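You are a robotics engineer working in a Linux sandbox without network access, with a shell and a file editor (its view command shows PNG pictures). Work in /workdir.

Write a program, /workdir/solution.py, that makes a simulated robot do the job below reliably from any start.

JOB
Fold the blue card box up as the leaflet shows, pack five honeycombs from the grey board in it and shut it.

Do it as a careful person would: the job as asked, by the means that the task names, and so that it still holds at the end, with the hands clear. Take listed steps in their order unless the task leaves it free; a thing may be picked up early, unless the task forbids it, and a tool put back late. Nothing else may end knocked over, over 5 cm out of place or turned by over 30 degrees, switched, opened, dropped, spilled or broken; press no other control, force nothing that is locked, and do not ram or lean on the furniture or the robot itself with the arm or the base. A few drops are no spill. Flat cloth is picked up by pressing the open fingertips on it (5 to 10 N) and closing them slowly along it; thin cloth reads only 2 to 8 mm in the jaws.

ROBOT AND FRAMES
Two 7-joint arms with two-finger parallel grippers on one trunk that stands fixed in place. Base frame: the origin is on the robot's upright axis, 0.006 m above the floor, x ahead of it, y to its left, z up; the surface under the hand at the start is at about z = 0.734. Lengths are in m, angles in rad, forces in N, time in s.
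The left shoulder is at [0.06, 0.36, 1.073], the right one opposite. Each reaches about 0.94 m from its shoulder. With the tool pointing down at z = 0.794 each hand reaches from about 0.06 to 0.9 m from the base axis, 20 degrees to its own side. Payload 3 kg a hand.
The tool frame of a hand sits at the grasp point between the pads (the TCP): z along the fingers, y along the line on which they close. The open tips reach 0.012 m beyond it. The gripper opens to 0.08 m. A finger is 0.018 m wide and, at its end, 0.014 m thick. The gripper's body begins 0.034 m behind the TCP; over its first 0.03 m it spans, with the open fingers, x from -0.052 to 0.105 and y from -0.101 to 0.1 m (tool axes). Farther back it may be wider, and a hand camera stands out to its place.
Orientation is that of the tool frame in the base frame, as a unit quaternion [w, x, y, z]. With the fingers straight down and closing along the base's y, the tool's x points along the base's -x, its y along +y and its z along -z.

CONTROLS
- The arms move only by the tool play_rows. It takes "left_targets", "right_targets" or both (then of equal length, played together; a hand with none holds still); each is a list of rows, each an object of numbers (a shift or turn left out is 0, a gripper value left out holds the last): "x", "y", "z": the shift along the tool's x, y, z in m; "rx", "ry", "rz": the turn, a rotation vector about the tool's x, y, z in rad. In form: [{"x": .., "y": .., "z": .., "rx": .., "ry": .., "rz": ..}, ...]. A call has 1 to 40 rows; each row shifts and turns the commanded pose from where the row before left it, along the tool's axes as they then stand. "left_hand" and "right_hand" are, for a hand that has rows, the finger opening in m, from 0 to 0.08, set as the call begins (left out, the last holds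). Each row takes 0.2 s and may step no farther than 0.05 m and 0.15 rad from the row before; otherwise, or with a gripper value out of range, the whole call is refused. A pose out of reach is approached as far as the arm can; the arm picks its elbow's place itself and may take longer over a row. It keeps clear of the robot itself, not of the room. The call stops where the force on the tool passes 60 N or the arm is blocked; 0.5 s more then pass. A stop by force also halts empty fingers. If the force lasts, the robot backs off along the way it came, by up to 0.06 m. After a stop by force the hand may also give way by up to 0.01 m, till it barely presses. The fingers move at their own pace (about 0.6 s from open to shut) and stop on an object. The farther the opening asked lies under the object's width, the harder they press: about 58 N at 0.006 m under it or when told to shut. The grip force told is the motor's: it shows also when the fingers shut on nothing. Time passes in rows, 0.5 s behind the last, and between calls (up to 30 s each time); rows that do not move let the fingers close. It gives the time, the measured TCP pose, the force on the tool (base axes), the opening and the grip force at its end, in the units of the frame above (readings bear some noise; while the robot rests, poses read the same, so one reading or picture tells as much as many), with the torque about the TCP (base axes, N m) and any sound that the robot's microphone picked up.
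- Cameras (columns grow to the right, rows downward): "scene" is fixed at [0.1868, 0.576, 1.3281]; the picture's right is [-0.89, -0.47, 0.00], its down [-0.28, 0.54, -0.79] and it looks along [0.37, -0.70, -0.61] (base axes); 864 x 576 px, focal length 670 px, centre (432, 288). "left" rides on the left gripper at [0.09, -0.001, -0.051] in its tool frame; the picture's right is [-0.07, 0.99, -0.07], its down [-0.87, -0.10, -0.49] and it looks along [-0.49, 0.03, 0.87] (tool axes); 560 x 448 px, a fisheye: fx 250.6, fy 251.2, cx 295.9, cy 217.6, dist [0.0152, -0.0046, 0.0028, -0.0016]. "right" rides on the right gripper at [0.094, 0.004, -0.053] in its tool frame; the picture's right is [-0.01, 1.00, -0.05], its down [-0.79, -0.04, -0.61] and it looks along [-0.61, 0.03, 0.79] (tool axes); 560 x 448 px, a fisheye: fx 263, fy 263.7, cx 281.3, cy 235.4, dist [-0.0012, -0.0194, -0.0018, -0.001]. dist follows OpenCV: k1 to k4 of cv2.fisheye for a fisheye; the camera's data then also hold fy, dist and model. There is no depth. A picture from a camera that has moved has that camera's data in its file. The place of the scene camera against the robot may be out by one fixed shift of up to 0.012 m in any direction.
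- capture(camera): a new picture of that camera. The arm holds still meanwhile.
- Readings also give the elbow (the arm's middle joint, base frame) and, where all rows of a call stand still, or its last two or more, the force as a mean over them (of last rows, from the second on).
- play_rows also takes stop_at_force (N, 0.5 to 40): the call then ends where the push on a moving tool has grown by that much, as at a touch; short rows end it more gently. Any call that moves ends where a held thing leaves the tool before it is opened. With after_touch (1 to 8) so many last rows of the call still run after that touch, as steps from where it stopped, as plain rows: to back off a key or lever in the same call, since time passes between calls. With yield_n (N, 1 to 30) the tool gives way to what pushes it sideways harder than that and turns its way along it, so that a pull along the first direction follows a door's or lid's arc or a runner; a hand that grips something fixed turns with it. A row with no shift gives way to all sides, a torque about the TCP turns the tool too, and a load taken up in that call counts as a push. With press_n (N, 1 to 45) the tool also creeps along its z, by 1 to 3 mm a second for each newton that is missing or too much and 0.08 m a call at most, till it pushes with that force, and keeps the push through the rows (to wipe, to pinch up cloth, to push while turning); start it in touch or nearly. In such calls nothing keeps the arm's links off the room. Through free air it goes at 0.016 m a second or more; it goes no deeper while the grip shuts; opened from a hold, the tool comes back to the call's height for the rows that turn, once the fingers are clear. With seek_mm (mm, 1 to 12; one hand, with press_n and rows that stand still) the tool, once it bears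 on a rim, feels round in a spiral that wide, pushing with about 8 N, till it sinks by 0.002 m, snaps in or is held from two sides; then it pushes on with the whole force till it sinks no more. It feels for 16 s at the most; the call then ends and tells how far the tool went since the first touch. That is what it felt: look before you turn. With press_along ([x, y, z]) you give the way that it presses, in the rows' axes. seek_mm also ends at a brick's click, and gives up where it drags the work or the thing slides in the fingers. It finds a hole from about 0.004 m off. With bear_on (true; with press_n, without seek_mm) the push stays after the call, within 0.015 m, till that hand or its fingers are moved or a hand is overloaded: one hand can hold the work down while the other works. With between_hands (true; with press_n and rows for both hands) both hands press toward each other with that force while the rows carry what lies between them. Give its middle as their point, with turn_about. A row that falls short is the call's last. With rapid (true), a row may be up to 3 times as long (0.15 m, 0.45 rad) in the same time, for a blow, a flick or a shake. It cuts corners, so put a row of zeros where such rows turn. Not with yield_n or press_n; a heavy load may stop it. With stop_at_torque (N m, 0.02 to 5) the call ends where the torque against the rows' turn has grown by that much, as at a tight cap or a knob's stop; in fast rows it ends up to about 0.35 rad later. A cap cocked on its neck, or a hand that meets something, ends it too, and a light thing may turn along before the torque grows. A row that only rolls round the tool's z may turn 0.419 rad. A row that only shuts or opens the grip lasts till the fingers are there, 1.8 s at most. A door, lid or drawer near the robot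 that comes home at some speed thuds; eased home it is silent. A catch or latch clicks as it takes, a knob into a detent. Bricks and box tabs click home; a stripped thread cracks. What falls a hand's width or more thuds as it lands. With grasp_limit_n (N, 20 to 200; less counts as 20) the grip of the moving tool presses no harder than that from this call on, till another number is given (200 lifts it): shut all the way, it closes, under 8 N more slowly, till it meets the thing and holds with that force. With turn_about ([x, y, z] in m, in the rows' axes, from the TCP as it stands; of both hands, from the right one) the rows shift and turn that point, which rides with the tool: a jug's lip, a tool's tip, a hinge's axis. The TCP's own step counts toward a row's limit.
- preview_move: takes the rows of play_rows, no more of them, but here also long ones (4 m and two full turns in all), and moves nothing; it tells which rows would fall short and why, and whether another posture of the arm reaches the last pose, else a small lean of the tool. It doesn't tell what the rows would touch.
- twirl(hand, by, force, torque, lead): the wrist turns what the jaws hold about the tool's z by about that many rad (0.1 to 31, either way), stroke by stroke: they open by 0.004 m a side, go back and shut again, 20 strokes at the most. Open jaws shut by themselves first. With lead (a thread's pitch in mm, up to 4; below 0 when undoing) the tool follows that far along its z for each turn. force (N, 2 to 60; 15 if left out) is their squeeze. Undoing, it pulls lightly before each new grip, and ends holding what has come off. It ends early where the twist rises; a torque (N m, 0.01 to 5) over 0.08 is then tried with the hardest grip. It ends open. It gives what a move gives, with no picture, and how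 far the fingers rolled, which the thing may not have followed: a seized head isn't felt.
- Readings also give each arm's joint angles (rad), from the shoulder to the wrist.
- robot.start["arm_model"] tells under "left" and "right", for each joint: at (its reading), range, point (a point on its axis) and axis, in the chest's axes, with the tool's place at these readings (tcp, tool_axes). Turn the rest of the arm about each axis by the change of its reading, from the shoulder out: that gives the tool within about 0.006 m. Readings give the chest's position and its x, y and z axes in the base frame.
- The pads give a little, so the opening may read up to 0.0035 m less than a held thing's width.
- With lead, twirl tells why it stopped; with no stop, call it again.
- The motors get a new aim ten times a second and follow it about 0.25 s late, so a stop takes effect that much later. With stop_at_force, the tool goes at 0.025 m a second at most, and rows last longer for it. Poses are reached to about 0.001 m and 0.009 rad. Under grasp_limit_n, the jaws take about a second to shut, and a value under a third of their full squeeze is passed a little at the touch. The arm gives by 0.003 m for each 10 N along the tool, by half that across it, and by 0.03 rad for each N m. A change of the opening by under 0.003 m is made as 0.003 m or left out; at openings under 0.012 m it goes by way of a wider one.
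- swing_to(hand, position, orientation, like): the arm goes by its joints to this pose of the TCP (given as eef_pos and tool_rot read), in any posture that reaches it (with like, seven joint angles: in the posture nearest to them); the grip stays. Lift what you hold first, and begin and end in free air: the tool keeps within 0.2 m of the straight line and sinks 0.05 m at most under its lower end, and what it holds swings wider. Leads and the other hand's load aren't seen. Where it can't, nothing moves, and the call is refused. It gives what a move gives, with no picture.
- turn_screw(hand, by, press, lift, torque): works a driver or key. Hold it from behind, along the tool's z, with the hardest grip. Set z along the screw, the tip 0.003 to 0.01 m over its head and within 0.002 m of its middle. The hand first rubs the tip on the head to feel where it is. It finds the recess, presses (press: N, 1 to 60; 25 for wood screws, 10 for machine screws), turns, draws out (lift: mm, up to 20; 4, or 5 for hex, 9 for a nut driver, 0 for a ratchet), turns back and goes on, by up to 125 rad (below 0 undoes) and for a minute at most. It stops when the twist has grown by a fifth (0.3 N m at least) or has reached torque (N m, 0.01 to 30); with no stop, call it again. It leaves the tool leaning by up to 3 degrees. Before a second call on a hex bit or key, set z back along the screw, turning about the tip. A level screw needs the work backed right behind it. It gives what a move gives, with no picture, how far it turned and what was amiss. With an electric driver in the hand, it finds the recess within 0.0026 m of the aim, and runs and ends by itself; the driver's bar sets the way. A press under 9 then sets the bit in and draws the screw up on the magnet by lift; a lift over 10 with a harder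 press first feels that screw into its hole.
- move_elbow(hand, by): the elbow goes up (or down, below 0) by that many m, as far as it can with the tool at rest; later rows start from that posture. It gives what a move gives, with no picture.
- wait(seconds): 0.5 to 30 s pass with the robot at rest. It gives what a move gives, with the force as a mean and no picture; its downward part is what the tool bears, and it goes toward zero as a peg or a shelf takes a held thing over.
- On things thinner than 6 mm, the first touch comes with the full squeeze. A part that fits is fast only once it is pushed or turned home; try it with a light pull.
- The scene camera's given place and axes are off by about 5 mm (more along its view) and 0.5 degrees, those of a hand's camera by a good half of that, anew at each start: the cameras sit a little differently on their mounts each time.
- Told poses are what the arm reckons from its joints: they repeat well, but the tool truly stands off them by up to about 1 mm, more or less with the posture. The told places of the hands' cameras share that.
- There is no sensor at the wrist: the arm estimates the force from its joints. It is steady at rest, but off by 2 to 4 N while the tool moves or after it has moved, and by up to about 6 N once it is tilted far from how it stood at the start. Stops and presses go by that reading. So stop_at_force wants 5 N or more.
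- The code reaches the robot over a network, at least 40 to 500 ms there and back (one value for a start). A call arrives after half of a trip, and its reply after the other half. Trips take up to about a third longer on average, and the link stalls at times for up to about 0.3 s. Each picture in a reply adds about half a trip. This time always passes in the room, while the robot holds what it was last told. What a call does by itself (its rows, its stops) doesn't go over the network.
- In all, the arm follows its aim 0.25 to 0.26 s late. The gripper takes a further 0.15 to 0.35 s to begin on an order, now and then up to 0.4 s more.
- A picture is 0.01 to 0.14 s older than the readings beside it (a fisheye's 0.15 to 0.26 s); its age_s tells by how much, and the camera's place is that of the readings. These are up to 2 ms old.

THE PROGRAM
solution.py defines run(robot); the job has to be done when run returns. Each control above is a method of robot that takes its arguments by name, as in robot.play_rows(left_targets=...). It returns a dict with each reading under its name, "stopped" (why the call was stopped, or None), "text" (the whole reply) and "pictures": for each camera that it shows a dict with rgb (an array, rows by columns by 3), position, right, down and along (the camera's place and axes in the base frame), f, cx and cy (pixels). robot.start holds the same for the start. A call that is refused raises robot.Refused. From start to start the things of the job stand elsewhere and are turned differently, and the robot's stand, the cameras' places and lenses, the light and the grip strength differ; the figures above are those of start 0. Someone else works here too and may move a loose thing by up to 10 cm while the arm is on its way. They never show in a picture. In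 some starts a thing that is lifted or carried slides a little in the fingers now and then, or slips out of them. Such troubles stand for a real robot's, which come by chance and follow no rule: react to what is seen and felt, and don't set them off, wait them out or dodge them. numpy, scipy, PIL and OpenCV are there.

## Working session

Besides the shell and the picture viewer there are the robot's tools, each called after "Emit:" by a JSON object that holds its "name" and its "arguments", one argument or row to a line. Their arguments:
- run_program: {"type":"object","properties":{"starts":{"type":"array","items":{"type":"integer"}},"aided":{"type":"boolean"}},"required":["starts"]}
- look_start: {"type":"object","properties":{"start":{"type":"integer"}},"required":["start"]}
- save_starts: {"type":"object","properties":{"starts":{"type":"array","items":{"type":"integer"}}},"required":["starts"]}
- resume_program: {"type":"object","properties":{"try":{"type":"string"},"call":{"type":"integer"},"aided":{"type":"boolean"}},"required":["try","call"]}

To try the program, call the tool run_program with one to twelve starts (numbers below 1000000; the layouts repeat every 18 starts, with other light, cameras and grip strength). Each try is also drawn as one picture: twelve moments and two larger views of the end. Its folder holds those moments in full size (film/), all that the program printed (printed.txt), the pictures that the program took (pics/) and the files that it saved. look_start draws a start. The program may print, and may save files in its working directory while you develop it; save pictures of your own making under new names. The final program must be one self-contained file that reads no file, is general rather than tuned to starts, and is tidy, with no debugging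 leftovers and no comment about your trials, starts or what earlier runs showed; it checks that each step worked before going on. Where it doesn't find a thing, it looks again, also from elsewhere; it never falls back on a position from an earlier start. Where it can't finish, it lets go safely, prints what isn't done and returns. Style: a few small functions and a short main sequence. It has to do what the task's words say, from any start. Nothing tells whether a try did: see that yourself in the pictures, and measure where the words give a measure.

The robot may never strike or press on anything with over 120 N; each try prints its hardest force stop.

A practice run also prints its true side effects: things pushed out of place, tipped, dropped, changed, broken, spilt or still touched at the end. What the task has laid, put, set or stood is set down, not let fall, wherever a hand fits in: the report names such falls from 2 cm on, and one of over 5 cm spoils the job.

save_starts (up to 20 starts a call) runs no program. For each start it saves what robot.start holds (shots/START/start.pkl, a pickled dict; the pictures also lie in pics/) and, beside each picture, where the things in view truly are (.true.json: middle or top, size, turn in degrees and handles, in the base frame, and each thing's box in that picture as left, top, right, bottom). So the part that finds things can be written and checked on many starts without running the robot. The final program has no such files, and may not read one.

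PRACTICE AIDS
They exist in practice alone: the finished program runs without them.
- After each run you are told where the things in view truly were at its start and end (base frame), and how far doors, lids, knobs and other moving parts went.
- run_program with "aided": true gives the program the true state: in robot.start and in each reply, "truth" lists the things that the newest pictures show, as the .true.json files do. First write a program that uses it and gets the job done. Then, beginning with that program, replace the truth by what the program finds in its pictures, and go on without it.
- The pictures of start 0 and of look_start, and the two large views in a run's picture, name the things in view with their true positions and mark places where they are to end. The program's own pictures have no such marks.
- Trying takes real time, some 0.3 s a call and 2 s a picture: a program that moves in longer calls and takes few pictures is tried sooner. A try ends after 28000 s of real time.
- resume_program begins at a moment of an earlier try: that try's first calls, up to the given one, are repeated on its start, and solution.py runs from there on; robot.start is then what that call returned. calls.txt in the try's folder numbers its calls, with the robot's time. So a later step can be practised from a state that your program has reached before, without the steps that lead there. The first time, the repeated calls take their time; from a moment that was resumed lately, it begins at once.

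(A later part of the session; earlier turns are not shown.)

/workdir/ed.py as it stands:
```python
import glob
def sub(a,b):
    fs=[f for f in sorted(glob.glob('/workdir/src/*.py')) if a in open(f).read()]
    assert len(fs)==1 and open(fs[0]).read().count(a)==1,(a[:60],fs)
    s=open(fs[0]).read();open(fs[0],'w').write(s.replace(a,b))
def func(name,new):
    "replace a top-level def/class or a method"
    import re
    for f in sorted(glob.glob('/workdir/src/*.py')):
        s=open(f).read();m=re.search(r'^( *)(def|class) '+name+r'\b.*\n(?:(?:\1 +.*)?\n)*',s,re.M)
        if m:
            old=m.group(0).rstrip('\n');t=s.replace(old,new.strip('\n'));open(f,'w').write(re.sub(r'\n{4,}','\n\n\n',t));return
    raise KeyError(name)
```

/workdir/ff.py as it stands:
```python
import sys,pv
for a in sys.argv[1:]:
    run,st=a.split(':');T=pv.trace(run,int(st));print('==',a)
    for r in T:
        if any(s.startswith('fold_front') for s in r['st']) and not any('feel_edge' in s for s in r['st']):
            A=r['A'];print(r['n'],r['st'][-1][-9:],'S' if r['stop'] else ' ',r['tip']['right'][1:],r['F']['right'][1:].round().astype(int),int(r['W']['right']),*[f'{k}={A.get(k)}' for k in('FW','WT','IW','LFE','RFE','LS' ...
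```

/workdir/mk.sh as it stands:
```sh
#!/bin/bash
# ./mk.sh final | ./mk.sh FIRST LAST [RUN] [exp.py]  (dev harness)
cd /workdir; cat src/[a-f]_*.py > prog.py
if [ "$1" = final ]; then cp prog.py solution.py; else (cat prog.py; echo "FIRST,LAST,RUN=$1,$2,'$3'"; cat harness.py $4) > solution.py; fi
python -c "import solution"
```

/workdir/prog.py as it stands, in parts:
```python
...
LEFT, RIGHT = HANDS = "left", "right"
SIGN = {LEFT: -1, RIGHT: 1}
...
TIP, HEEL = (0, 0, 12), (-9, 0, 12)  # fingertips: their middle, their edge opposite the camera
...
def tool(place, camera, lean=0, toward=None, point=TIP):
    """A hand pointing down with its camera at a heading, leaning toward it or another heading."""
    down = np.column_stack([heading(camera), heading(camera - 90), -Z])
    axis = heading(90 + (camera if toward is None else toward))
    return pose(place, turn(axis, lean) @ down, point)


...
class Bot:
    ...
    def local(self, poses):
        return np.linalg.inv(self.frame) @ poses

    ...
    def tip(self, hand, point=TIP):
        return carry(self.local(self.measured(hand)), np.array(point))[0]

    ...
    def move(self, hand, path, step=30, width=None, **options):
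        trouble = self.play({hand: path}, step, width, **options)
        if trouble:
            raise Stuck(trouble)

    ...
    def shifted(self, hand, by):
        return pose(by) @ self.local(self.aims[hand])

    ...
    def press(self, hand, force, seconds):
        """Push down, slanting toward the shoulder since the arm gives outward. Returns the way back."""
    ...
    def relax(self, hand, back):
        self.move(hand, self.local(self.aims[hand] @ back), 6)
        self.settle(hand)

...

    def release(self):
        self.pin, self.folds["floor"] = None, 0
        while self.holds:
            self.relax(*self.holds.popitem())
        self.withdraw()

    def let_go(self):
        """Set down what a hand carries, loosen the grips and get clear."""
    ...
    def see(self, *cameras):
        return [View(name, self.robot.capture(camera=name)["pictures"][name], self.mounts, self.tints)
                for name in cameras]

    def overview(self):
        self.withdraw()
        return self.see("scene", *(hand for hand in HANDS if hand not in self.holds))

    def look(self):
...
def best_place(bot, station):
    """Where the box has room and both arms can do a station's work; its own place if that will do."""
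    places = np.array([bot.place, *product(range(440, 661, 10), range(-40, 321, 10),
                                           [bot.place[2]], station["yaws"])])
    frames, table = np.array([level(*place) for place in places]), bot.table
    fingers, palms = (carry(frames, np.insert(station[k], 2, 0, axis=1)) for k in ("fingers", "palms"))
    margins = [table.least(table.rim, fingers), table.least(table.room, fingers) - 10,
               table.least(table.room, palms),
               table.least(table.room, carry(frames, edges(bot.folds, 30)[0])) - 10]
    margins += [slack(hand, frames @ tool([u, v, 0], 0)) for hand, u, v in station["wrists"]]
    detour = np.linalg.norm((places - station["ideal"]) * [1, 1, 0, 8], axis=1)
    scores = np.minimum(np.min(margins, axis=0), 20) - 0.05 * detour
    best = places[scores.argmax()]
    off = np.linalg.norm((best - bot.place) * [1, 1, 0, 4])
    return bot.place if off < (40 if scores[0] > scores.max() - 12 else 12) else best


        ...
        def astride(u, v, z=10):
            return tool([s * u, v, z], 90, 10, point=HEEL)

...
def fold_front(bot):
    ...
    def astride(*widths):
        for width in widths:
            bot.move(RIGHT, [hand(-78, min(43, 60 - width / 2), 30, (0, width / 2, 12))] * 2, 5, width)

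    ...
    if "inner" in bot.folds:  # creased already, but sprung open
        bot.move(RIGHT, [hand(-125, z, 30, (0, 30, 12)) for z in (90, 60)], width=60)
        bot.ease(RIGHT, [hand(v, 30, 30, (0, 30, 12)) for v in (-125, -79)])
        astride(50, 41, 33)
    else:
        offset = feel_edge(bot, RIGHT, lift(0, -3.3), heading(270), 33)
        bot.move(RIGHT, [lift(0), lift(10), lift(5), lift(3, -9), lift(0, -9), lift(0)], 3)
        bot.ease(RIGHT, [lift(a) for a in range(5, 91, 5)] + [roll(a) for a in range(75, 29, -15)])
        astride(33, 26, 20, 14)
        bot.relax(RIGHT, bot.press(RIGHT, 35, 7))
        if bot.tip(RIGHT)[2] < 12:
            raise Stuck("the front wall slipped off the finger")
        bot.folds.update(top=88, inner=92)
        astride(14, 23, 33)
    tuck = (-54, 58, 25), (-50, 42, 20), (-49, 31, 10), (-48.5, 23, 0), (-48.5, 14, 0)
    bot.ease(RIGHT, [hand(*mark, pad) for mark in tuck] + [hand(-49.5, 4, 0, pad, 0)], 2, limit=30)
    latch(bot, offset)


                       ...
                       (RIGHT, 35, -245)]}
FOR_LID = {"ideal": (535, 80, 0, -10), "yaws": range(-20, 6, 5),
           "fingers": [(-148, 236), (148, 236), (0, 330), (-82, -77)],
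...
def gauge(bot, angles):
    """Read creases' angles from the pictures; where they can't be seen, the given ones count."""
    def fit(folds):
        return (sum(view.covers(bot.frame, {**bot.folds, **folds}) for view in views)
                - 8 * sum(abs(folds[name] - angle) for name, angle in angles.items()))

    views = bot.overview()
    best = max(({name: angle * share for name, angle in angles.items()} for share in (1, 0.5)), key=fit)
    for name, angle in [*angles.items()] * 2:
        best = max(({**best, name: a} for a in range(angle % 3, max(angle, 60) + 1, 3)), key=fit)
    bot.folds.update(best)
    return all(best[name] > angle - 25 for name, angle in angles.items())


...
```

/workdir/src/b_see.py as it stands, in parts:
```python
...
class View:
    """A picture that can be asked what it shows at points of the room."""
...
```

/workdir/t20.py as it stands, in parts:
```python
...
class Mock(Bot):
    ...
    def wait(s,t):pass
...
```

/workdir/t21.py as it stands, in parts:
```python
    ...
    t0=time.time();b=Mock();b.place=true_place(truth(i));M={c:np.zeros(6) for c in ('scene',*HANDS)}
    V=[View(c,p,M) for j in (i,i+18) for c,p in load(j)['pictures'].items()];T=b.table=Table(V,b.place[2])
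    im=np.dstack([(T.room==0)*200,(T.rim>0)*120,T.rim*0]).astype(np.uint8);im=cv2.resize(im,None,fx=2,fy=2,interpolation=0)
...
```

```bash
cd /workdir && python ff.py 059:4 059:2 059:6 059:10 | cut -c1-130; cat t20.py; cat t34.py
```

```text
== 059:4
168 front:693   [-202.9   -0.4] [-13   2] 30 FW=0 WT=1 IW=1 LFE=76 RFE=76 LS=81 RS=None
169 front:694   [-88.7  71.8] [-5  1] 32 FW=93 WT=13 IW=9 LFE=103 RFE=100 LS=78 RS=None
170 front:694   [-68.1  58. ] [-6  2] 32 FW=97 WT=40 IW=12 LFE=124 RFE=121 LS=75 RS=None
171 tride:684   [-64.6  52.3] [-6  5] 32 FW=97 WT=44 IW=12 LFE=119 RFE=120 LS=74 RS=None
172 tride:684   [-66.9  51.9] [-3  7] 25 FW=96 WT=46 IW=10 LFE=113 RFE=114 LS=74 RS=None
173 tride:684   [-70.   50.8] [-3  7] 20 FW=95 WT=46 IW=8 LFE=112 RFE=111 LS=74 RS=None
174 tride:684   [-72.4  49.6] [-4  8] 14 FW=95 WT=46 IW=7 LFE=111 RFE=111 LS=74 RS=None
175 press:389   [-79.2  36.9] [-3 37] 16 FW=102 WT=50 IW=2 LFE=153 RFE=142 LS=73 RS=None
176 relax:395   [-78.3  39.2] [-13  11] 13 FW=103 WT=42 IW=2 LFE=155 RFE=143 LS=73 RS=None
177 tride:684   [-73.8  39.8] [-14   1] 13 FW=104 WT=39 IW=2 LFE=156 RFE=149 LS=70 RS=None
178 tride:684   [-67.9  42.8] [-7  1] 22 FW=106 WT=40 IW=3 LFE=148 RFE=147 LS=67 RS=None
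179 tride:684   [-62.4  45.6] [-5  2] 32 FW=106 WT=41 IW=4 LFE=145 RFE=144 LS=67 RS=66
180 front:702   [-63.9   2.7] [ 0 10] 32 FW=77 WT=148 IW=8 LFE=163 RFE=162 LS=72 RS=70
181 latch:712   [-64.1   2.7] [ 0 10] 28 FW=73 WT=150 IW=8 LFE=161 RFE=160 LS=72 RS=70
182 latch:712   [-66.9   2.9] [6 5] 26 FW=68 WT=153 IW=8 LFE=158 RFE=157 LS=72 RS=70
183 latch:712   [-70.    2.6] [ 7 -1] 25 FW=65 WT=155 IW=8 LFE=156 RFE=155 LS=72 RS=70
184 latch:715   [-81.2   7.6] [22 -7] 25 FW=58 WT=157 IW=8 LFE=152 RFE=151 LS=72 RS=70
185 latch:715   [-82.1   2.1] [12  6] 25 FW=58 WT=158 IW=8 LFE=152 RFE=150 LS=72 RS=70
186 latch:715   [-78.3   2.4] [-20   9] 26 FW=60 WT=154 IW=11 LFE=153 RFE=152 LS=72 RS=70
187 latch:715   [-82.5   7.2] [22 -8] 25 FW=57 WT=156 IW=10 LFE=151 RFE=150 LS=72 RS=70
188 latch:715   [-83.2   2.5] [12 11] 26 FW=58 WT=156 IW=10 LFE=152 RFE=150 LS=73 RS=70
189 latch:715   [-78.    2.5] [-23   9] 26 FW=60 WT=154 IW=11 LFE=153 RFE=152 LS=73 RS=70
190 latch:715   [-84.3   8.5] [23 -9] 25 FW=56 WT=157 IW=10 LFE=151 RFE=149 LS=73 RS=70
191 latch:715   [-84.7   2.2] [13 13] 26 FW=57 WT=156 IW=10 LFE=152 RFE=150 LS=73 RS=70
192 latch:715   [-78.5   2.4] [-24  10] 26 FW=60 WT=154 IW=11 LFE=153 RFE=152 LS=73 RS=70
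193 latch:718 S [-70.4  58.4] [0 0] 19 FW=78 WT=149 IW=5 LFE=164 RFE=163 LS=76 RS=None
194 latch:718   [-73.3  64.2] [0 0] 19 FW=58 WT=94 IW=1 LFE=96 RFE=101 LS=76 RS=None
195 latch:719   [-66.6  64.7] [0 1] 0 FW=58 WT=94 IW=1 LFE=95 RFE=101 LS=76 RS=None
196 touch:371 S [-65.2  51. ] [-1  6] 0 FW=55 WT=107 IW=4 LFE=111 RFE=113 LS=87 RS=None
212 front:688   [-100.8   71.9] [-3  0] 60 FW=55 WT=95 IW=1 LFE=95 RFE=94 LS=86 RS=86
213 front:689   [-55.7  42. ] [-5  0] 60 FW=84 WT=87 IW=1 LFE=99 RFE=102 LS=87 RS=86
214 tride:684   [-58.7  44. ] [-4 -2] 50 FW=86 WT=86 IW=1 LFE=100 RFE=100 LS=87 RS=87
215 tride:684   [-62.3  46.4] [-4  0] 40 FW=88 WT=84 IW=1 LFE=99 RFE=99 LS=87 RS=87
216 tride:684   [-65.9  48. ] [-2  0] 33 FW=88 WT=83 IW=1 LFE=95 RFE=97 LS=87 RS=87
217 front:702 S [-65.4  40.5] [-5  4] 33 FW=86 WT=96 IW=8 LFE=100 RFE=100 LS=92 RS=92
232 front:688   [-98.8  74. ] [-2  1] 60 FW=62 WT=95 IW=2 LFE=95 RFE=94 LS=89 RS=87
233 front:689   [-52.9  43.3] [-5  1] 60 FW=88 WT=87 IW=1 LFE=95 RFE=107 LS=89 RS=88
234 tride:684   [-56.5  46.1] [-4 -1] 50 FW=90 WT=85 IW=1 LFE=95 RFE=102 LS=89 RS=88
235 tride:684   [-60.4  48. ] [-3  1] 41 FW=90 WT=84 IW=1 LFE=95 RFE=100 LS=89 RS=88
236 tride:684   [-63.6  49.6] [-5  0] 33 FW=90 WT=84 IW=1 LFE=95 RFE=98 LS=89 RS=88
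237 front:702 S [-62.7  38.1] [-6  7] 34 FW=88 WT=93 IW=20 LFE=95 RFE=96 LS=92 RS=92
252 front:688   [-97.6  73.2] [-3  1] 60 FW=62 WT=94 IW=9 LFE=94 RFE=92 LS=89 RS=87
253 front:689   [-52.3  43.5] [-6  1] 60 FW=90 WT=84 IW=9 LFE=94 RFE=112 LS=89 RS=89
254 tride:684   [-55.9  45.2] [-6  0] 50 FW=91 WT=83 IW=9 LFE=98 RFE=103 LS=89 RS=88
255 tride:684   [-58.9  47.9] [-5 -1] 41 FW=91 WT=83 IW=9 LFE=97 RFE=100 LS=89 RS=88
256 tride:684   [-62.1  49.2] [-4 -2] 33 FW=90 WT=83 IW=9 LFE=95 RFE=99 LS=89 RS=88
257 front:702   [-64.   3.] [2 3] 33 FW=88 WT=98 IW=55 LFE=90 RFE=90 LS=91 RS=91
258 latch:712   [-64.    3.1] [3 1] 27 FW=89 WT=98 IW=60 LFE=90 RFE=90 LS=91 RS=91
259 latch:712   [-66.7   4. ] [7 0] 24 FW=89 WT=92 IW=68 LFE=90 RFE=90 LS=89 RS=89
260 latch:712   [-75.    5.2] [-6  1] 9 FW=90 WT=72 IW=108 LFE=90 RFE=90 LS=89 RS=88
261 latch:715   [-83.2  13.2] [11 -3] 22 FW=90 WT=82 IW=99 LFE=90 RFE=90 LS=89 RS=89
262 latch:715   [-83.4   4.5] [7 3] 22 FW=90 WT=82 IW=98 LFE=90 RFE=90 LS=89 RS=89
263 latch:715   [-72.    4.4] [0 0] 21 FW=89 WT=82 IW=97 LFE=90 RFE=90 LS=89 RS=89
264 latch:718   [-71.7  62.8] [0 0] 21 FW=89 WT=83 IW=96 LFE=90 RFE=90 LS=89 RS=89
265 latch:719   [-65.   62.1] [-1  0] 0 FW=89 WT=83 IW=96 LFE=90 RFE=90 LS=89 RS=89
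266 touch:371 S [-63.8  47.6] [-3  6] 0 FW=90 WT=90 IW=89 LFE=90 RFE=90 LS=89 RS=89
== 059:2
168 front:693   [-203.3    0.2] [-13   5] 31 FW=1 WT=1 IW=1 LFE=76 RFE=77 LS=81 RS=None
169 front:694   [-87.8  72.4] [-2  2] 33 FW=92 WT=16 IW=9 LFE=100 RFE=99 LS=77 RS=None
170 front:694   [-68.1  58.5] [-1  0] 32 FW=96 WT=42 IW=12 LFE=119 RFE=118 LS=76 RS=None
171 tride:684   [-64.5  53.5] [0 4] 33 FW=96 WT=46 IW=11 LFE=115 RFE=117 LS=75 RS=None
172 tride:684   [-66.3  53. ] [4 7] 27 FW=94 WT=49 IW=10 LFE=110 RFE=109 LS=76 RS=None
173 tride:684   [-69.2  52.9] [ 4 11] 20 FW=89 WT=55 IW=11 LFE=104 RFE=104 LS=77 RS=None
174 tride:684   [-71.2  52. ] [ 3 11] 15 FW=88 WT=59 IW=9 LFE=102 RFE=102 LS=78 RS=None
175 press:389   [-76.5  50.5] [-1 36] 14 FW=83 WT=69 IW=7 LFE=97 RFE=97 LS=80 RS=None
176 relax:395   [-72.   50.4] [1 4] 14 FW=89 WT=65 IW=4 LFE=94 RFE=94 LS=85 RS=None
177 tride:684   [-72.2  49.3] [2 9] 15 FW=89 WT=69 IW=4 LFE=94 RFE=94 LS=86 RS=None
178 tride:684   [-70.1  48.1] [-3  4] 23 FW=91 WT=69 IW=5 LFE=96 RFE=97 LS=86 RS=None
179 tride:684   [-65.1  49.6] [1 1] 32 FW=91 WT=66 IW=6 LFE=95 RFE=96 LS=86 RS=None
180 front:702   [-65.8   4.5] [2 2] 33 FW=90 WT=98 IW=57 LFE=90 RFE=90 LS=90 RS=90
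181 latch:712   [-65.5   4.7] [4 2] 28 FW=89 WT=97 IW=61 LFE=90 RFE=90 LS=90 RS=90
182 latch:712   [-67.9   5.6] [11  2] 23 FW=89 WT=88 IW=73 LFE=90 RFE=90 LS=90 RS=90
183 latch:712   [-75.4   7.3] [-1  0] 9 FW=90 WT=71 IW=109 LFE=90 RFE=90 LS=90 RS=89
184 latch:715   [-85.5  10.9] [16 -9] 23 FW=90 WT=71 IW=109 LFE=90 RFE=90 LS=90 RS=None
185 latch:715   [-85.6   6. ] [11  6] 22 FW=90 WT=77 IW=103 LFE=90 RFE=90 LS=90 RS=None
186 latch:715   [-74.9   4.5] [1 0] 21 FW=90 WT=79 IW=100 LFE=90 RFE=90 LS=90 RS=89
187 latch:715   [-87.1  11. ] [ 15 -10] 23 FW=90 WT=79 IW=102 LFE=90 RFE=90 LS=90 RS=None
188 latch:715   [-87.2   4.1] [10  5] 22 FW=90 WT=80 IW=100 LFE=90 RFE=90 LS=90 RS=None
189 latch:715   [-74.8   5.2] [-4  1] 21 FW=90 WT=80 IW=99 LFE=90 RFE=90 LS=90 RS=89
190 latch:718   [-73.1  63.1] [1 1] 21 FW=89 WT=81 IW=98 LFE=90 RFE=90 LS=90 RS=None
191 latch:719   [-66.3  62.7] [0 0] 0 FW=89 WT=81 IW=98 LFE=None RFE=90 LS=90 RS=89
192 touch:371 S [-65.8  47.8] [0 5] 0 FW=90 WT=90 IW=89 LFE=90 RFE=90 LS=90 RS=89
== 059:6
168 front:693   [-201.8   -0. ] [-15   5] 29 FW=0 WT=1 IW=1 LFE=76 RFE=78 LS=80 RS=None
169 front:694   [-87.3  71.4] [-5  0] 32 FW=93 WT=14 IW=9 LFE=106 RFE=103 LS=79 RS=None
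170 front:694   [-66.8  57.3] [-6  3] 32 FW=96 WT=43 IW=12 LFE=120 RFE=125 LS=75 RS=None
171 tride:684   [-63.3  52.2] [-2  6] 32 FW=96 WT=48 IW=11 LFE=116 RFE=123 LS=74 RS=76
172 tride:684   [-65.8  51.6] [1 9] 26 FW=94 WT=51 IW=10 LFE=112 RFE=111 LS=76 RS=77
173 tride:684   [-67.9  51.1] [ 2 11] 20 FW=94 WT=52 IW=8 LFE=111 RFE=110 LS=77 RS=None
174 tride:684   [-70.8  50.8] [ 2 12] 14 FW=94 WT=52 IW=5 LFE=108 RFE=108 LS=77 RS=None
175 press:389   [-75.   42.4] [ 3 36] 18 FW=88 WT=97 IW=3 LFE=90 RFE=101 LS=90 RS=None
176 relax:395   [-72.4  44.7] [-1  6] 14 FW=89 WT=92 IW=4 LFE=90 RFE=90 LS=89 RS=None
177 tride:684   [-71.3  45.4] [-1  5] 16 FW=88 WT=88 IW=4 LFE=90 RFE=90 LS=89 RS=None
178 tride:684   [-67.9  46.5] [-1  2] 23 FW=90 WT=78 IW=3 LFE=90 RFE=90 LS=89 RS=None
179 tride:684   [-63.8  48.4] [-2  0] 33 FW=89 WT=74 IW=3 LFE=90 RFE=90 LS=88 RS=88
180 front:702   [-65.3   3. ] [2 5] 33 FW=88 WT=97 IW=57 LFE=90 RFE=90 LS=90 RS=90
181 latch:712   [-65.3   2.9] [3 2] 27 FW=89 WT=97 IW=60 LFE=90 RFE=90 LS=90 RS=90
182 latch:712   [-69.8   3.2] [2 0] 21 FW=88 WT=83 IW=82 LFE=90 RFE=90 LS=89 RS=89
183 latch:712   [-74.6   4.2] [-4 -2] 9 FW=90 WT=71 IW=109 LFE=90 RFE=90 LS=88 RS=88
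184 latch:715   [-85.4  11. ] [11 -5] 23 FW=90 WT=71 IW=109 LFE=90 RFE=90 LS=88 RS=None
185 latch:715   [-85.1   3.6] [6 5] 22 FW=90 WT=81 IW=100 LFE=90 RFE=90 LS=89 RS=None
186 latch:715   [-73.8   4. ] [-1  1] 21 FW=89 WT=81 IW=98 LFE=90 RFE=90 LS=89 RS=89
187 latch:718   [-72.5  61.8] [-2  0] 21 FW=89 WT=81 IW=98 LFE=90 RFE=90 LS=89 RS=None
188 latch:719   [-66.1  61.9] [-2  0] 0 FW=89 WT=81 IW=98 LFE=90 RFE=90 LS=89 RS=None
189 touch:371 S [-65.1  47.5] [0 7] 0 FW=89 WT=89 IW=90 LFE=90 RFE=90 LS=89 RS=89
== 059:10
156 front:693   [-201.6    0.2] [-14   4] 31 FW=1 WT=1 IW=1 LFE=74 RFE=77 LS=81 RS=None
157 front:694   [-87.1  72.1] [-3  0] 33 FW=94 WT=11 IW=9 LFE=106 RFE=106 LS=77 RS=None
158 front:694   [-67.3  58.8] [-4  0] 32 FW=97 WT=39 IW=12 LFE=122 RFE=126 LS=75 RS=None
159 tride:684   [-63.1  52.9] [0 4] 33 FW=96 WT=44 IW=12 LFE=117 RFE=123 LS=74 RS=None
160 tride:684   [-66.   52.5] [2 6] 26 FW=95 WT=46 IW=10 LFE=112 RFE=111 LS=74 RS=None
161 tride:684   [-68.2  51.9] [3 8] 20 FW=94 WT=48 IW=8 LFE=110 RFE=108 LS=75 RS=None
162 tride:684   [-69.9  51.9] [ 3 11] 15 FW=91 WT=52 IW=8 LFE=106 RFE=105 LS=76 RS=None
163 press:389   [-74.1  42.8] [ 7 34] 17 FW=84 WT=96 IW=9 LFE=89 RFE=89 LS=91 RS=None
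164 relax:395   [-72.6  44.1] [1 4] 14 FW=85 WT=96 IW=5 LFE=89 RFE=89 LS=91 RS=None
165 tride:684   [-71.6  46.6] [1 3] 13 FW=88 WT=86 IW=3 LFE=90 RFE=90 LS=91 RS=None
166 tride:684   [-68.6  46.9] [-1  1] 22 FW=90 WT=76 IW=2 LFE=90 RFE=90 LS=91 RS=None
167 tride:684   [-64.4  49.4] [ 0 -1] 32 FW=89 WT=72 IW=2 LFE=90 RFE=90 LS=90 RS=None
168 front:702   [-66.    3.2] [5 2] 32 FW=89 WT=97 IW=60 LFE=90 RFE=90 LS=90 RS=90
169 latch:712   [-65.1   3.3] [9 0] 27 FW=89 WT=97 IW=61 LFE=90 RFE=90 LS=90 RS=90
170 latch:712   [-68.1   3.9] [ 9 -1] 21 FW=88 WT=84 IW=80 LFE=90 RFE=90 LS=90 RS=90
171 latch:712   [-74.3   4.9] [0 0] 9 FW=90 WT=71 IW=109 LFE=90 RFE=90 LS=90 RS=90
172 latch:715   [-84.7  11.2] [16 -7] 22 FW=90 WT=71 IW=109 LFE=90 RFE=90 LS=90 RS=None
173 latch:715   [-85.1   4.6] [10  6] 22 FW=90 WT=77 IW=104 LFE=90 RFE=90 LS=90 RS=90
174 latch:715   [-73.9   3.8] [ 1 -1] 21 FW=90 WT=78 IW=101 LFE=90 RFE=90 LS=90 RS=90
175 latch:715   [-85.9  10.9] [14 -8] 22 FW=90 WT=78 IW=102 LFE=90 RFE=90 LS=90 RS=90
176 latch:715   [-86.2   3.4] [10  6] 22 FW=90 WT=80 IW=100 LFE=90 RFE=90 LS=90 RS=90
177 latch:715   [-74.2   4.7] [-2 -1] 21 FW=90 WT=80 IW=99 LFE=90 RFE=90 LS=90 RS=90
178 latch:718   [-72.3  62.5] [3 1] 21 FW=89 WT=81 IW=98 LFE=90 RFE=90 LS=90 RS=None
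179 latch:719   [-66.2  62. ] [2 1] 0 FW=89 WT=81 IW=98 LFE=None RFE=90 LS=90 RS=90
180 touch:371 S [-65.2  47.6] [1 4] 0 FW=89 WT=92 IW=87 LFE=90 RFE=90 LS=90 RS=90
# offline: clearance of the exact choreography on a grid of stations
import prog as P, ana, numpy as np
from prog import *
class Mock(Bot):
    def __init__(s):s.place=np.zeros(4);s.folds={};s.holds={};s.aims={h:np.eye(4) for h in HANDS};s.rec=[];s.heard='clickclick';s.told={'heard':'click','left_width':.003}
    def measured(s,h):return s.aims[h]
    def play(s,paths,step,width=None,**k):
        for h,p in paths.items():
            p=np.reshape(p,(-1,4,4));s.rec+=[(h,T) for T in p[::-3]];s.aims[h]=p[-1]
    def touch(s,h,lowest=0,force=0):return 0
    def wait(s,t):pass
def feel(bot,hand,edge,out,width=0):
    bot.move(hand,pose(9*out+90*Z)@edge);bot.move(hand,pose(9*out)@edge);return 0*Z
P.feel_edge=feel
def margins(steps,L):
    FR=ana.frames(L);M={}
    for st,hold,act,ang in steps:
        b=Mock();act[0](b,*act[1:]);M[list(ang)[0]]=ana.margin(FR,b.rec[0][0],[T for h,T in b.rec],hold[1])
    return M
if __name__=='__main__':
  X=range(460,661,30);Y=range(-20,301,40)
  for steps,YAW in (FOLDS[:5],(-55,-50,-45,-40,-35,-30,-25)),(FOLDS[5:],(-25,-20,-15,-10,-5,0,5)):
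    M=margins(steps,[(x,y,a) for a in YAW for y in Y for x in X]);m=np.min(list(M.values()),0);r=np.minimum(m[:,1],m[:,2]*3);print(YAW,list(Y)[::-1])
    for t,s in('reach',r),('clear',np.where(r>0,m[:,0],-99)):
        s=s.reshape(len(YAW),len(Y),len(X));print(t)
        for i in range(len(X))[::-1]:print(X[i],'  '.join(''.join('.' if v==-99 or v<0 and t=='reach' else '-' if v<0 else str(min(9,int(v//10))) for v in s[a,::-1,i]) for a in range(len(YAW))))
    print({k:(v[r>0,0].min().round().item(),v[r>0,0].max().round().item()) for k,v in M.items()})
import pickle,numpy as np,prog as P,cv2,inspect,sys
from dv import *
np.set_printoptions(precision=0,suppress=True,linewidth=200)
src=inspect.getsource(P.best_place).split('    best = ')[0]+'    return places,np.array(margins),scores\n';ns=dict(P.__dict__);exec(src,ns)
class B:pass
ims=[]
for d in '059_start3','059_start9','058_start45':
    s=pickle.load(open(f'runs/{d}/state8.pkl','rb'));b=B();b.place,b.folds=s['place'],s['folds'];b.table=T=P.Table.__new__(P.Table);T.__dict__=s['table']
    places,m,sc=ns['best_place'](b,P.FOR_LID);print(d,b.place)
    for sel in places[:,0]>600,places[:,0]<560:
        i=np.where(sel,sc,-1e9).argmax();print(places[i],m[:,i],sc[i].round())
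    im=np.dstack([(T.room==0)*255,(T.rim>0)*110,T.rim*0]).astype(np.uint8);im=cv2.resize(im,None,fx=2,fy=2)
    for pl,c in (b.place,(255,255,255)),(places[sc.argmax()],(80,160,255)):
        for p in P.carry(P.level(*pl),P.edges(b.folds)[0]):im[tuple(((p[:2]-T.CORNER)/2.5).astype(int))]=c
    ims.append(im[::-1,::-1][:,:420])
save('a',grid(ims,3))
```

```bash
cd /workdir && for a in 058:36 058:37 058:39 058:40 058:41 058:45 059:3 059:7 059:9 059:13; do python ff.py $a | grep -E "==|press" -B1 | grep -v "^--" | cut -c1-110; python ff.py $a | grep -E "front:" | tail -1 | cut -c1-110; done
```

```text
== 058:36
144 tride:664   [-69.3  52.1] [ 3 13] 15 FW=91 WT=57 IW=7 LFE=103 RFE=104 LS=80 RS=80
145 press:383   [-72.6  51.4] [-1 36] 13 FW=87 WT=65 IW=6 LFE=100 RFE=100 LS=81 RS=81
150 front:682   [-61.    7.5] [2 9] 33 FW=90 WT=98 IW=50 LFE=90 RFE=90 LS=91 RS=91
== 058:37
144 tride:664   [-69.4  51.2] [2 9] 16 FW=91 WT=59 IW=7 LFE=104 RFE=104 LS=81 RS=None
145 press:383   [-73.3  35.8] [10 34] 17 FW=88 WT=99 IW=51 LFE=90 RFE=90 LS=91 RS=None
150 front:682   [-64.4   6.8] [ 0 10] 33 FW=88 WT=97 IW=55 LFE=90 RFE=90 LS=90 RS=90
== 058:39
217 tride:664   [-69.   51.7] [3 7] 14 FW=92 WT=56 IW=7 LFE=104 RFE=104 LS=79 RS=None
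218 press:383   [-72.4  28.2] [22 31] 19 FW=88 WT=98 IW=56 LFE=90 RFE=90 LS=91 RS=None
246 tride:664   [-73.8  53. ] [-3 10] 13 FW=55 WT=90 IW=25 LFE=88 RFE=88 LS=90 RS=None
247 press:383   [-81.   46.2] [-13  41] 12 FW=43 WT=125 IW=-12 LFE=88 RFE=88 LS=91 RS=None
273 front:682   [-64.4   7.6] [-6  6] 34 FW=80 WT=72 IW=38 LFE=89 RFE=88 LS=88 RS=87
== 058:40
180 tride:664   [-70.5  51.9] [-3 10] 14 FW=90 WT=59 IW=6 LFE=105 RFE=107 LS=78 RS=None
181 press:383   [-75.8  50.5] [-8 39] 14 FW=83 WT=69 IW=6 LFE=98 RFE=100 LS=80 RS=None
186 front:682   [-62.6   4.5] [-1  5] 33 FW=90 WT=97 IW=54 LFE=90 RFE=90 LS=90 RS=90
== 058:41
145 tride:664   [-68.7  52.9] [ 1 12] 15 FW=90 WT=57 IW=8 LFE=101 RFE=101 LS=80 RS=None
146 press:383   [-73.2  51.4] [-4 39] 14 FW=85 WT=66 IW=7 LFE=97 RFE=97 LS=81 RS=None
151 front:682   [-63.4   3.7] [-3  7] 32 FW=90 WT=98 IW=56 LFE=90 RFE=90 LS=91 RS=91
== 058:45
193 tride:664   [-69.4  51.1] [ 3 10] 14 FW=92 WT=57 IW=7 LFE=108 RFE=109 LS=78 RS=None
194 press:383   [-73.2  42.3] [ 5 34] 16 FW=88 WT=97 IW=7 LFE=90 RFE=98 LS=90 RS=None
199 front:682   [-62.8   5.8] [1 6] 33 FW=90 WT=98 IW=52 LFE=90 RFE=90 LS=90 RS=90
== 059:3
174 tride:684   [-71.2  52.1] [ 0 11] 14 FW=91 WT=50 IW=8 LFE=104 RFE=103 LS=77 RS=None
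175 press:389   [-75.2  42.9] [ 4 34] 16 FW=86 WT=97 IW=8 LFE=89 RFE=89 LS=91 RS=None
180 front:702   [-66.2   2.8] [1 5] 33 FW=89 WT=97 IW=60 LFE=90 RFE=90 LS=90 RS=90
== 059:7
162 tride:684   [-71.3  51.8] [ 0 14] 16 FW=88 WT=59 IW=8 LFE=101 RFE=101 LS=80 RS=None
163 press:389   [-75.6  50.3] [-5 39] 15 FW=83 WT=68 IW=7 LFE=96 RFE=97 LS=81 RS=None
168 front:702   [-65.6   4.6] [2 4] 33 FW=90 WT=98 IW=57 LFE=90 RFE=90 LS=90 RS=90
== 059:9
162 tride:684   [-72.1  52.1] [ 1 13] 15 FW=87 WT=60 IW=8 LFE=100 RFE=99 LS=79 RS=None
163 press:389   [-77.1  50.3] [-6 39] 14 FW=81 WT=72 IW=6 LFE=94 RFE=94 LS=81 RS=None
168 front:702   [-65.    2.9] [3 5] 33 FW=90 WT=98 IW=58 LFE=90 RFE=90 LS=90 RS=90
== 059:13
196 tride:684   [-69.7  51.5] [-1 14] 15 FW=88 WT=60 IW=7 LFE=99 RFE=97 LS=81 RS=None
197 press:389   [-73.3  43.5] [ 4 37] 16 FW=83 WT=96 IW=8 LFE=89 RFE=89 LS=90 RS=None
203 front:702   [-63.7   3.2] [3 3] 32 FW=88 WT=97 IW=58 LFE=90 RFE=90 LS=90 RS=90
```

```bash
cd /workdir
python - <<'E'
from ed import *
func('release','''
    def release(self):
        self.pin, self.folds["floor"] = None, 0
        while self.holds:
            self.relax(*self.holds.popitem())
        self.rise()
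''')
func('withdraw','''
    def rise(self):
        """Lift the hands that hold nothing down clear of the box, and name them."""
        free = [hand for hand in (RIGHT, LEFT) if hand not in self.holds]
        for hand in free:
            if self.tip(hand)[2] < 110:
                self.move(hand, self.shifted(hand, (120 - self.tip(hand)[2]) * Z), 40)
        return free

    def withdraw(self):
        """Take the free hands out to their sides, from where they overlook the box."""
        x, y, z = np.clip(self.place[0], 480, 600), np.clip(self.place[1], -60, 260), self.place[2]
        free = self.rise()
        for hand in free:
            post = tool([x, y + 25 - 195 * SIGN[hand], z + 190], 180 + 70 * SIGN[hand])
            if not np.allclose(post, self.aims[hand], atol=9):
                self.move(hand, self.local(post), 40)
        return free
''')
func('overview','''
    def overview(self):
        return self.see("scene", *self.withdraw())
''')
sub('''    views = bot.overview()
    best = max''','''    views = bot.see(*bot.rise()) + bot.overview()
    best = max''')
sub('''        astride(33, 26, 20, 14)
        bot.relax(RIGHT, bot.press(RIGHT, 35, 7))
        if bot.tip(RIGHT)[2] < 12:''','''        astride(33, 26, 20, 14)
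        bot.move(RIGHT, hand(-81, 50, 10, TIP), 3)
        bot.relax(RIGHT, bot.press(RIGHT, 35, 7))
        if bot.tip(RIGHT)[2] < 12:''')
E
grep -n "^6 \|^7 " runs/059_start4/dev.txt runs/059_start9/dev.txt; ./mk.sh 7 7 059
```

```text
runs/059_start4/dev.txt:9:6 left front ear call 153 t 406 err [-1.6  0.2 -0.4] -0.3 RS=77 RFE=76 LS=81 LFE=76 clr 32 edge edge 143
runs/059_start4/dev.txt:16:7 front call 269 t 682 err [-1.3 -3.2 -0.4] -1.0 RS=89 FW=89 RFE=90 WT=90 IW=89 LS=89 LFE=90 LBE=82 clr 12 l7 edge 266
runs/059_start9/dev.txt:8:6 left front ear call 141 t 343 err [ 0.3 -0.7 -0.4] 0.0 RS=78 RFE=76 LS=80 LFE=76 clr 30 edge edge 131
runs/059_start9/dev.txt:10:7 front call 180 t 436 err [-0.2 -4.  -0.4] -0.9 RS=89 RFE=90 FW=89 WT=91 IW=88 LS=90 LFE=90 clr 12 edge edge 168
```

Emit:
{"name": "resume_program", "arguments": {
  "try": "059_start4",
  "call": 153,
  "aided": true
}}

```text
start 4: the program ran to its end; ended at 534 s after 49 calls; force stops 0; side effects: cake box is still touched; cake box back is still touched; picture: runs/061_start4/film.png
truly, at the start (base frame, m): blue card box middle [0.573, -0.001, 0.736], turned 28.0 degrees; honeycomb middle [0.355, -0.406, 0.762], turned -58.0 degrees; blue card box inside top [0.572, 0.001, 0.737], turned 28.0 degrees; honeycomb middle [0.486, -0.268, 0.762], turned 77.0 degrees; honeycomb middle [0.434, -0.337, 0.762], turned 179.0 degrees; honeycomb middle [0.335, -0.356, 0.762], turned -44.0 degrees; honeycomb middle [0.519, -0.343, 0.762], turned -54.0 degrees; blue card box right side middle [0.665, 0.048, 0.736], turned to 0.0 degrees (shut 90.0, open 0.0); blue card box front wall middle [0.619, -0.089, 0.736], turned to -0.0 degrees (shut 90.0, open 0.0); blue card box right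 front ear middle [0.713, -0.042, 0.736], turned to -0.0 degrees (shut 90.0, open 0.0); blue card box wall top middle [0.631, -0.111, 0.736], turned to -0.0 degrees (shut 90.0, open 0.0); blue card box inner wall middle [0.643, -0.134, 0.736], turned to 0.0 degrees (shut 90.0, open 0.0); blue card box back wall middle [0.527, 0.087, 0.736], turned to -0.0 degrees (shut 90.0, open 0.0); blue card box right back ear middle [0.619, 0.135, 0.736], turned to 0.0 degrees (shut 90.0, open 0.0); blue card box left side middle [0.481, -0.049, 0.736], turned to 0.0 degrees (shut 90.0, open 0.0); blue card box left front ear middle [0.528, -0.139, 0.736], turned to -0.0 degrees (shut 90.0, open 0.0)
truly, at the end (base frame, m): blue card box middle [0.531, 0.127, 0.736], turned -45.0 degrees; honeycomb middle [0.355, -0.406, 0.762], turned -58.0 degrees; blue card box inside top [0.532, 0.128, 0.737], turned -45.0 degrees; honeycomb middle [0.486, -0.268, 0.762], turned 77.0 degrees; honeycomb middle [0.434, -0.337, 0.762], turned 179.0 degrees; honeycomb middle [0.335, -0.356, 0.762], turned -44.0 degrees; honeycomb middle [0.519, -0.343, 0.762], turned -54.0 degrees; blue card box left back ear middle [0.543, 0.219, 0.758], turned to 87.9 degrees (shut 90.0, open 0.0); blue card box back wall middle [0.601, 0.197, 0.736], turned to 0.3 degrees (shut 90.0, open 0.0); blue card box left side middle [0.473, 0.184, 0.759], turned to 90.2 degrees (shut 90.0, open 0.0); blue card box right back ear middle [0.622, 0.139, 0.758], turned to 89.8 degrees (shut 90.0, open 0.0); blue card box left front ear middle [0.442, 0.111, 0.758], turned to 89.6 degrees (shut 90.0, open 0.0); blue card box inner wall middle [0.482, 0.077, 0.758], turned to 86.9 degrees (shut 90.0, open 0.0); blue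 card box right side middle [0.589, 0.069, 0.759], turned to 89.8 degrees (shut 90.0, open 0.0); blue card box front wall middle [0.477, 0.072, 0.759], turned to 89.4 degrees (shut 90.0, open 0.0); blue card box wall top middle [0.479, 0.074, 0.781], turned to 92.2 degrees (shut 90.0, open 0.0)
truly, parts that move: blue card box right side turns from 90 (shut) to 0 (open) degrees: 0 at the start, 0 to 146.4 on the way, 89.8 at the end; blue card box front wall turns from 90 (shut) to 0 (open) degrees: -0 at the start, -0 to 96.9 on the way, 89.4 at the end; blue card box right front ear turns from 90 (shut) to 0 (open) degrees: -0 at the start, -27.9 to 131.5 on the way, 89.6 at the end; blue card box wall top turns from 90 (shut) to 0 (open) degrees: -0 at the start, -0 to 97.8 on the way, 92.2 at the end; blue card box inner wall turns from 90 (shut) to 0 (open) degrees: 0 at the start, 0 to 109.6 on the way, 86.9 at the end; blue card box back wall turns from 90 (shut) to 0 (open) degrees: -0 at the start, -0 to 0.3 on the way, 0.3 at the end; blue card box right back ear turns from 90 (shut) to 0 (open) degrees: 0 at the start, -27.9 to 153.6 on the way, 89.8 at the end; blue card box left side turns from 90 (shut) to 0 (open) degrees: 0 at the start, 0 to 150.3 on the way, 90.2 at the end
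```

```bash
cd /workdir; python ff.py 061:4 | cut -c1-110 | head -16; cat runs/061_start4/dev.txt
```

```text
== 061:4
169 front:700   [-202.8   -0.4] [-13   6] 30 FW=1 WT=1 IW=1 LFE=76 RFE=76 LS=81 RS=None
170 front:701   [-89.8  72.2] [-6  1] 32 FW=93 WT=10 IW=8 LFE=104 RFE=102 LS=78 RS=None
171 front:701   [-69.1  58.8] [-6  2] 32 FW=97 WT=38 IW=12 LFE=123 RFE=120 LS=75 RS=None
172 tride:691   [-65.3  53.1] [-4  4] 32 FW=97 WT=41 IW=12 LFE=121 RFE=122 LS=74 RS=None
173 tride:691   [-68.   52.4] [-3  6] 25 FW=96 WT=43 IW=11 LFE=112 RFE=113 LS=74 RS=None
174 tride:691   [-70.4  50.9] [-3  6] 20 FW=95 WT=44 IW=9 LFE=111 RFE=111 LS=74 RS=None
175 tride:691   [-73.3  49.4] [-4  8] 14 FW=95 WT=45 IW=7 LFE=110 RFE=110 LS=74 RS=None
176 front:703   [-81.   54.5] [-1  9] 14 FW=90 WT=50 IW=8 LFE=104 RFE=104 LS=75 RS=None
177 press:390   [-84.6  47.1] [-2 37] 15 FW=86 WT=84 IW=0 LFE=102 RFE=104 LS=86 RS=None
178 relax:396   [-83.8  48. ] [-2  7] 14 FW=87 WT=79 IW=1 LFE=98 RFE=99 LS=86 RS=None
179 tride:691   [-74.4  46.7] [-11   8] 13 FW=91 WT=72 IW=1 LFE=98 RFE=99 LS=86 RS=None
180 tride:691   [-69.5  47.1] [-5  5] 22 FW=91 WT=71 IW=5 LFE=96 RFE=98 LS=86 RS=None
181 tride:691   [-64.6  48. ] [-3  2] 33 FW=91 WT=70 IW=4 LFE=96 RFE=97 LS=86 RS=None
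182 front:710   [-65.6   2.7] [5 4] 33 FW=90 WT=98 IW=58 LFE=90 RFE=90 LS=90 RS=90
183 latch:720   [-65.5   2.7] [6 4] 28 FW=89 WT=96 IW=63 LFE=90 RFE=90 LS=90 RS=90
  ! 193 latch:723 {'heard': 'click, click'}
7 front call 202 t 533 err [-5.2 -5.4 -0.4] -3.3 RS=90 FW=89 RFE=90 WT=92 IW=87 LS=90 LFE=90 clr 12 edge edge 183
```

```bash
cd /workdir && python - <<'E'
from ed import *
sub("range(440, 661, 10)","range(420, 661, 10)")
sub('"yaws": range(-20, 6, 5)','"yaws": range(-25, 6, 5)')
s=open('t21.py').read()
s=s.replace("V=[View(c,p,M) for j","TI={c:[] for c in M};V=[View(c,p,M,TI) for j").replace("T.room==0","T.room<0")
open('t21.py','w').write(s)
s=open('t20.py').read()
s=s.replace("    def wait(s,t):pass","    def wait(s,t):pass\n    def press(s,*a):return np.eye(4)\n    def relax(s,*a):pass\n    def tip(s,*a):return np.array([0,0,50.])")
open('t20.py','w').write(s)
E
./mk.sh 0 15; cat ana.py; time python t21.py 0
```

```text
from lib import *
U=lambda v:v/np.linalg.norm(v,axis=-1,keepdims=True)
dot=lambda a,b:(a*b).sum(-1,keepdims=True)
def arm(h,T,sw=50):
    g=1 if h=='left' else -1;S=np.array([60,360*g,1073.]);t=lambda *p:T[:,:3,:3]@np.array(p,float)+T[:,:3,3];z=T[:,:3,2];P=t(0,0,-207);E=S+0*P
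    for _ in range(8):
        o=U(E-P-z*dot(E-P,z));W=P+88*o;d=np.linalg.norm(W-S,axis=1,keepdims=True);n=(W-S)/d;up=U(Z-n*n[:,2:]);side=np.cross(up,n)*g
        a=(326.6**2-392.8**2+d*d)/(2*d);r=np.sqrt(np.maximum(326.6**2-a*a,0));k=up*np.cos(np.radians(sw))+side*np.sin(np.radians(sw));E=S+n*a+k*r
        El=E;f=U(W-E);E=E+82*U(k-f*dot(k,f))
    f=U(W-E);y=np.cross(z,o)*-g
    y=y*np.sign(dot(y,-side))if 0 else y
    C=[(W-384*f,W-215*f,58,3),(W-190*f+55*y,W+90*y,38,5),(W-10*y,W+85*y,52,3),(W,P,48,3),(t(0,0,-250),t(0,0,-135),47,4),(t(0,62,-125),t(0,62,-125),34,1),(t(0,-74,-88),t(0,74,-88),33,7),(t(0,-82,-55),t(0,82,-55),22,8),(t(60,0,-80),t(102,0,-62),24,2),(t(0,0,-25),t(0,0,0),20,2)]
    B=np.stack([a+(b-a)*k for a,b,r,n in C for k in np.linspace(0,1,n)],1);R=np.array([r for a,b,r,n in C for k in range(n)])
    x=T[:,:3,0];q7=np.degrees(np.arctan2(dot(np.cross(-o,x),-z)*g,dot(-o,x)))[:,0]  # camera vs forearm heading, + = own side
    m7=np.abs((q7+45+180)%360-180)-17
    return B.astype(np.float32),R.astype(np.float32),np.minimum(d[:,0]-295,690-d[:,0]),m7
def margin(FR,h,path,hold,sw=50):
    g=HANDS[h=='left'];B,R,m,m7=arm(g,FR@hold,sw);c=np.full(len(FR),999.)
    for T in path:
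        A,_,n,n7=arm(h,FR@T,sw);m=np.minimum(m,n);m7=np.minimum(m7,n7)
        D=np.sqrt(np.maximum((A*A).sum(-1)[:,:,None]+(B*B).sum(-1)[:,None]-2*A@B.transpose(0,2,1),0));c=np.minimum(c,(D-R-R[:,None]).min((1,2)))
    return np.stack([c,m,m7],1)
def frames(L): return np.array([pose([x,y,742],turn(Z,a)) for x,y,a in L])
def arcs(c,d,L,A,cams,lean=14):
    D=heading(d);y=np.sign(att(cams[0])[:,1]@-D);P=np.array([0,14*y,12.]);Q=np.array([-9,0,12.]) if cams[1]!=cams[0] else P;c=np.r_[c,0.]
    def arc(a,r=None):
        k=np.interp(a,[65,105],[0,1]);r=r or np.interp(a,[50,85],[L-4.5,L-8]);cs,n=heading(a)[:2]
        return at(c+D*r*cs+Z*r*n,att(cams[0]*(1-k)+cams[1]*k,np.interp(a,[10,50],[0,lean]),d),P*(1-k)+Q*k)
    return [arc(0,L+9)]+[arc(a) for a in (40,65,80,105,A)]
if __name__=='__main__':
    FR=frames(((490,100,0),(490,100,15),(450,200,20),(600,50,10),(520,0,10)))
    for T in at([0,149,3],att(270,10)),at([-30,149,3],att(270,18,240)):print(margin(FR,'left',arcs((77.2,236),0,37.3,150,(90,90)),T).T)
0 [540 130 -40] m[18 49 63] (41 room 22 rim 7 [178 105  52]) [540  80 -10] m[15 29 62] (41 room 189 rim 51 ) 2
1 [540 130 -40] m[18 49 63] (41 room 34 rim -22 [151  57  10]) [540  80 -10] m[15 29 62] (41 room 115 rim 41 ) 3
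2 [540 140 -40] m[18 47 63] (24 room 28 rim 9 [143 -10 104]) (41 room 40 rim -1 [178 121 103]) [540  80 -10] m[15 29 62] (41 room 63 rim 56 ) 3
3 [550 260 -40] m[ 6  6 69] (24 room -50 rim -69 [118  76  11]) (41 room 6 rim 74 [178  31  96]) [490 180 -25] m[ -7 -18  76] (41 room 6 rim 64 ) 2
4 [540 130 -40] m[18 49 63] (29 room 88 rim -10 [138  82   5]) (41 room 164 rim 18 [178 117  71]) [550  80 -10] m[15 26 63] (41 room 184 rim 22 ) 3
5 [580 160 -35] m[18 24 75] (41 room -35 rim -11 [178  69 102]) [540 110 -10] m[15 12 64] (41 room 34 rim 117 ) 2
6 [480 160 -45] m[18  0 49] (16 room -40 rim -203 [178  65  28]) STUCK [560 100 -10] m[14  8 65] (41 room -45 rim -172 ) 2
7 [540 130 -40] m[18 49 63] (41 room 29 rim -4 [154  83 102]) [540  80 -10] m[15 29 62] (41 room 73 rim 56 ) 2
8 [570 130 -40] m[18 59 67] (41 room 30 rim -22 [178   0  93]) [570  90 -10] m[13  8 66] (41 room 39 rim 36 ) 2
9 [510 240 -45] m[ 9 23 57] (41 room 35 rim 21 [173 132 119]) [460 160 -25] m[-1  8 72] (41 room 32 rim 41 ) 2
10 [540 130 -40] m[18 49 63] (41 room 55 rim -8 [178  93 101]) [530  80 -10] m[15 20 61] (41 room 55 rim 160 ) 2
11 [540 130 -40] m[18 49 63] (41 room 30 rim 5 [178  65 102]) [540 100 -10] m[15 19 63] (41 room 34 rim 171 ) 2
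12 [540 130 -40] m[18 49 63] (26 room 39 rim 8 [122  -9 122]) (41 room 73 rim 4 [178 146 102]) [540  80 -10] m[15 29 62] (41 room 173 rim 60 ) 3
13 [540 130 -40] m[18 49 63] (20 room 18 rim 19 [209 -11 115]) (41 room 95 rim 14 [178  92 102]) [540  80 -10] m[15 29 62] (41 room 260 rim 27 ) 2
14 [530 130 -40] m[18 41 61] (41 room 20 rim 59 [178  70 101]) [580  80 -10] m[13  9 67] (41 room 25 rim 206 ) 2
15 [480 250 -50] m[ 5  8 48] (41 room 13 rim 15 [178  29  97]) [510 140 -25] m[-6 -2 75] (41 room 13 rim 105 ) 2
16 [540 130 -40] m[18 49 63] (41 room 19 rim 65 [158  91  95]) [530  80 -10] m[15 20 61] (41 room 72 rim 165 ) 2
17 [540 130 -40] m[18 49 63] (41 room 36 rim 28 [150  80  99]) [540  80 -10] m[15 29 62] (41 room 77 rim 96 ) 2
real	0m41.424s
user	0m44.660s
sys	0m1.403s
```

View /workdir/a.png

```text
The path /workdir/a.png does not exist. Please provide a valid path.
```

```bash
cd /workdir && cat dv.py | head -30
```

```text
import json,numpy as np,pickle,cv2
def load(i): return pickle.load(open(f'shots/{i}/start.pkl','rb'))
def truth(i):
    T={}
    for c in ['scene','left','right']:
        for t in json.load(open(f'shots/{i}/pics/000_{c}.true.json'))['things']:
            T[(t['name'],tuple(t.get('centre',[0])))]=t
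    return list(T.values())
def project(cam,P):
    P=np.asarray(P,float)
    q=(P-np.array(cam['position']))@np.array([cam['right'],cam['down'],cam['along']]).T
    if 'dist' in cam:
        r=np.hypot(q[...,0],q[...,1])+1e-12;th=np.arctan2(r,q[...,2]);k=cam['dist']
        s=th*(1+k[0]*th**2+k[1]*th**4+k[2]*th**6+k[3]*th**8)/r
    else: s=1/np.maximum(q[...,2],1e-6)
    return np.stack([cam['cx']+cam['f']*s*q[...,0],cam['cy']+cam.get('fy',cam['f'])*s*q[...,1]],-1)
def top(cam,x0,x1,y0,y1,z,res):
    X,Y=np.meshgrid(np.arange(x1,x0,-res),np.arange(y1,y0,-res),indexing='ij')
    uv=project(cam,np.stack([X,Y,X*0+z],-1)).astype(np.float32)
    return cv2.remap(np.asarray(cam['rgb']),uv[...,0],uv[...,1],cv2.INTER_LINEAR)
def save(n,im): cv2.imwrite('v/'+n+'.png',im[...,::-1] if im.ndim==3 else im)
def grid(ims,n):
    ims=list(ims)
    while len(ims)%n: ims.append(ims[0]*0)
    return np.vstack([np.hstack(ims[i:i+n]) for i in range(0,len(ims),n)])
```

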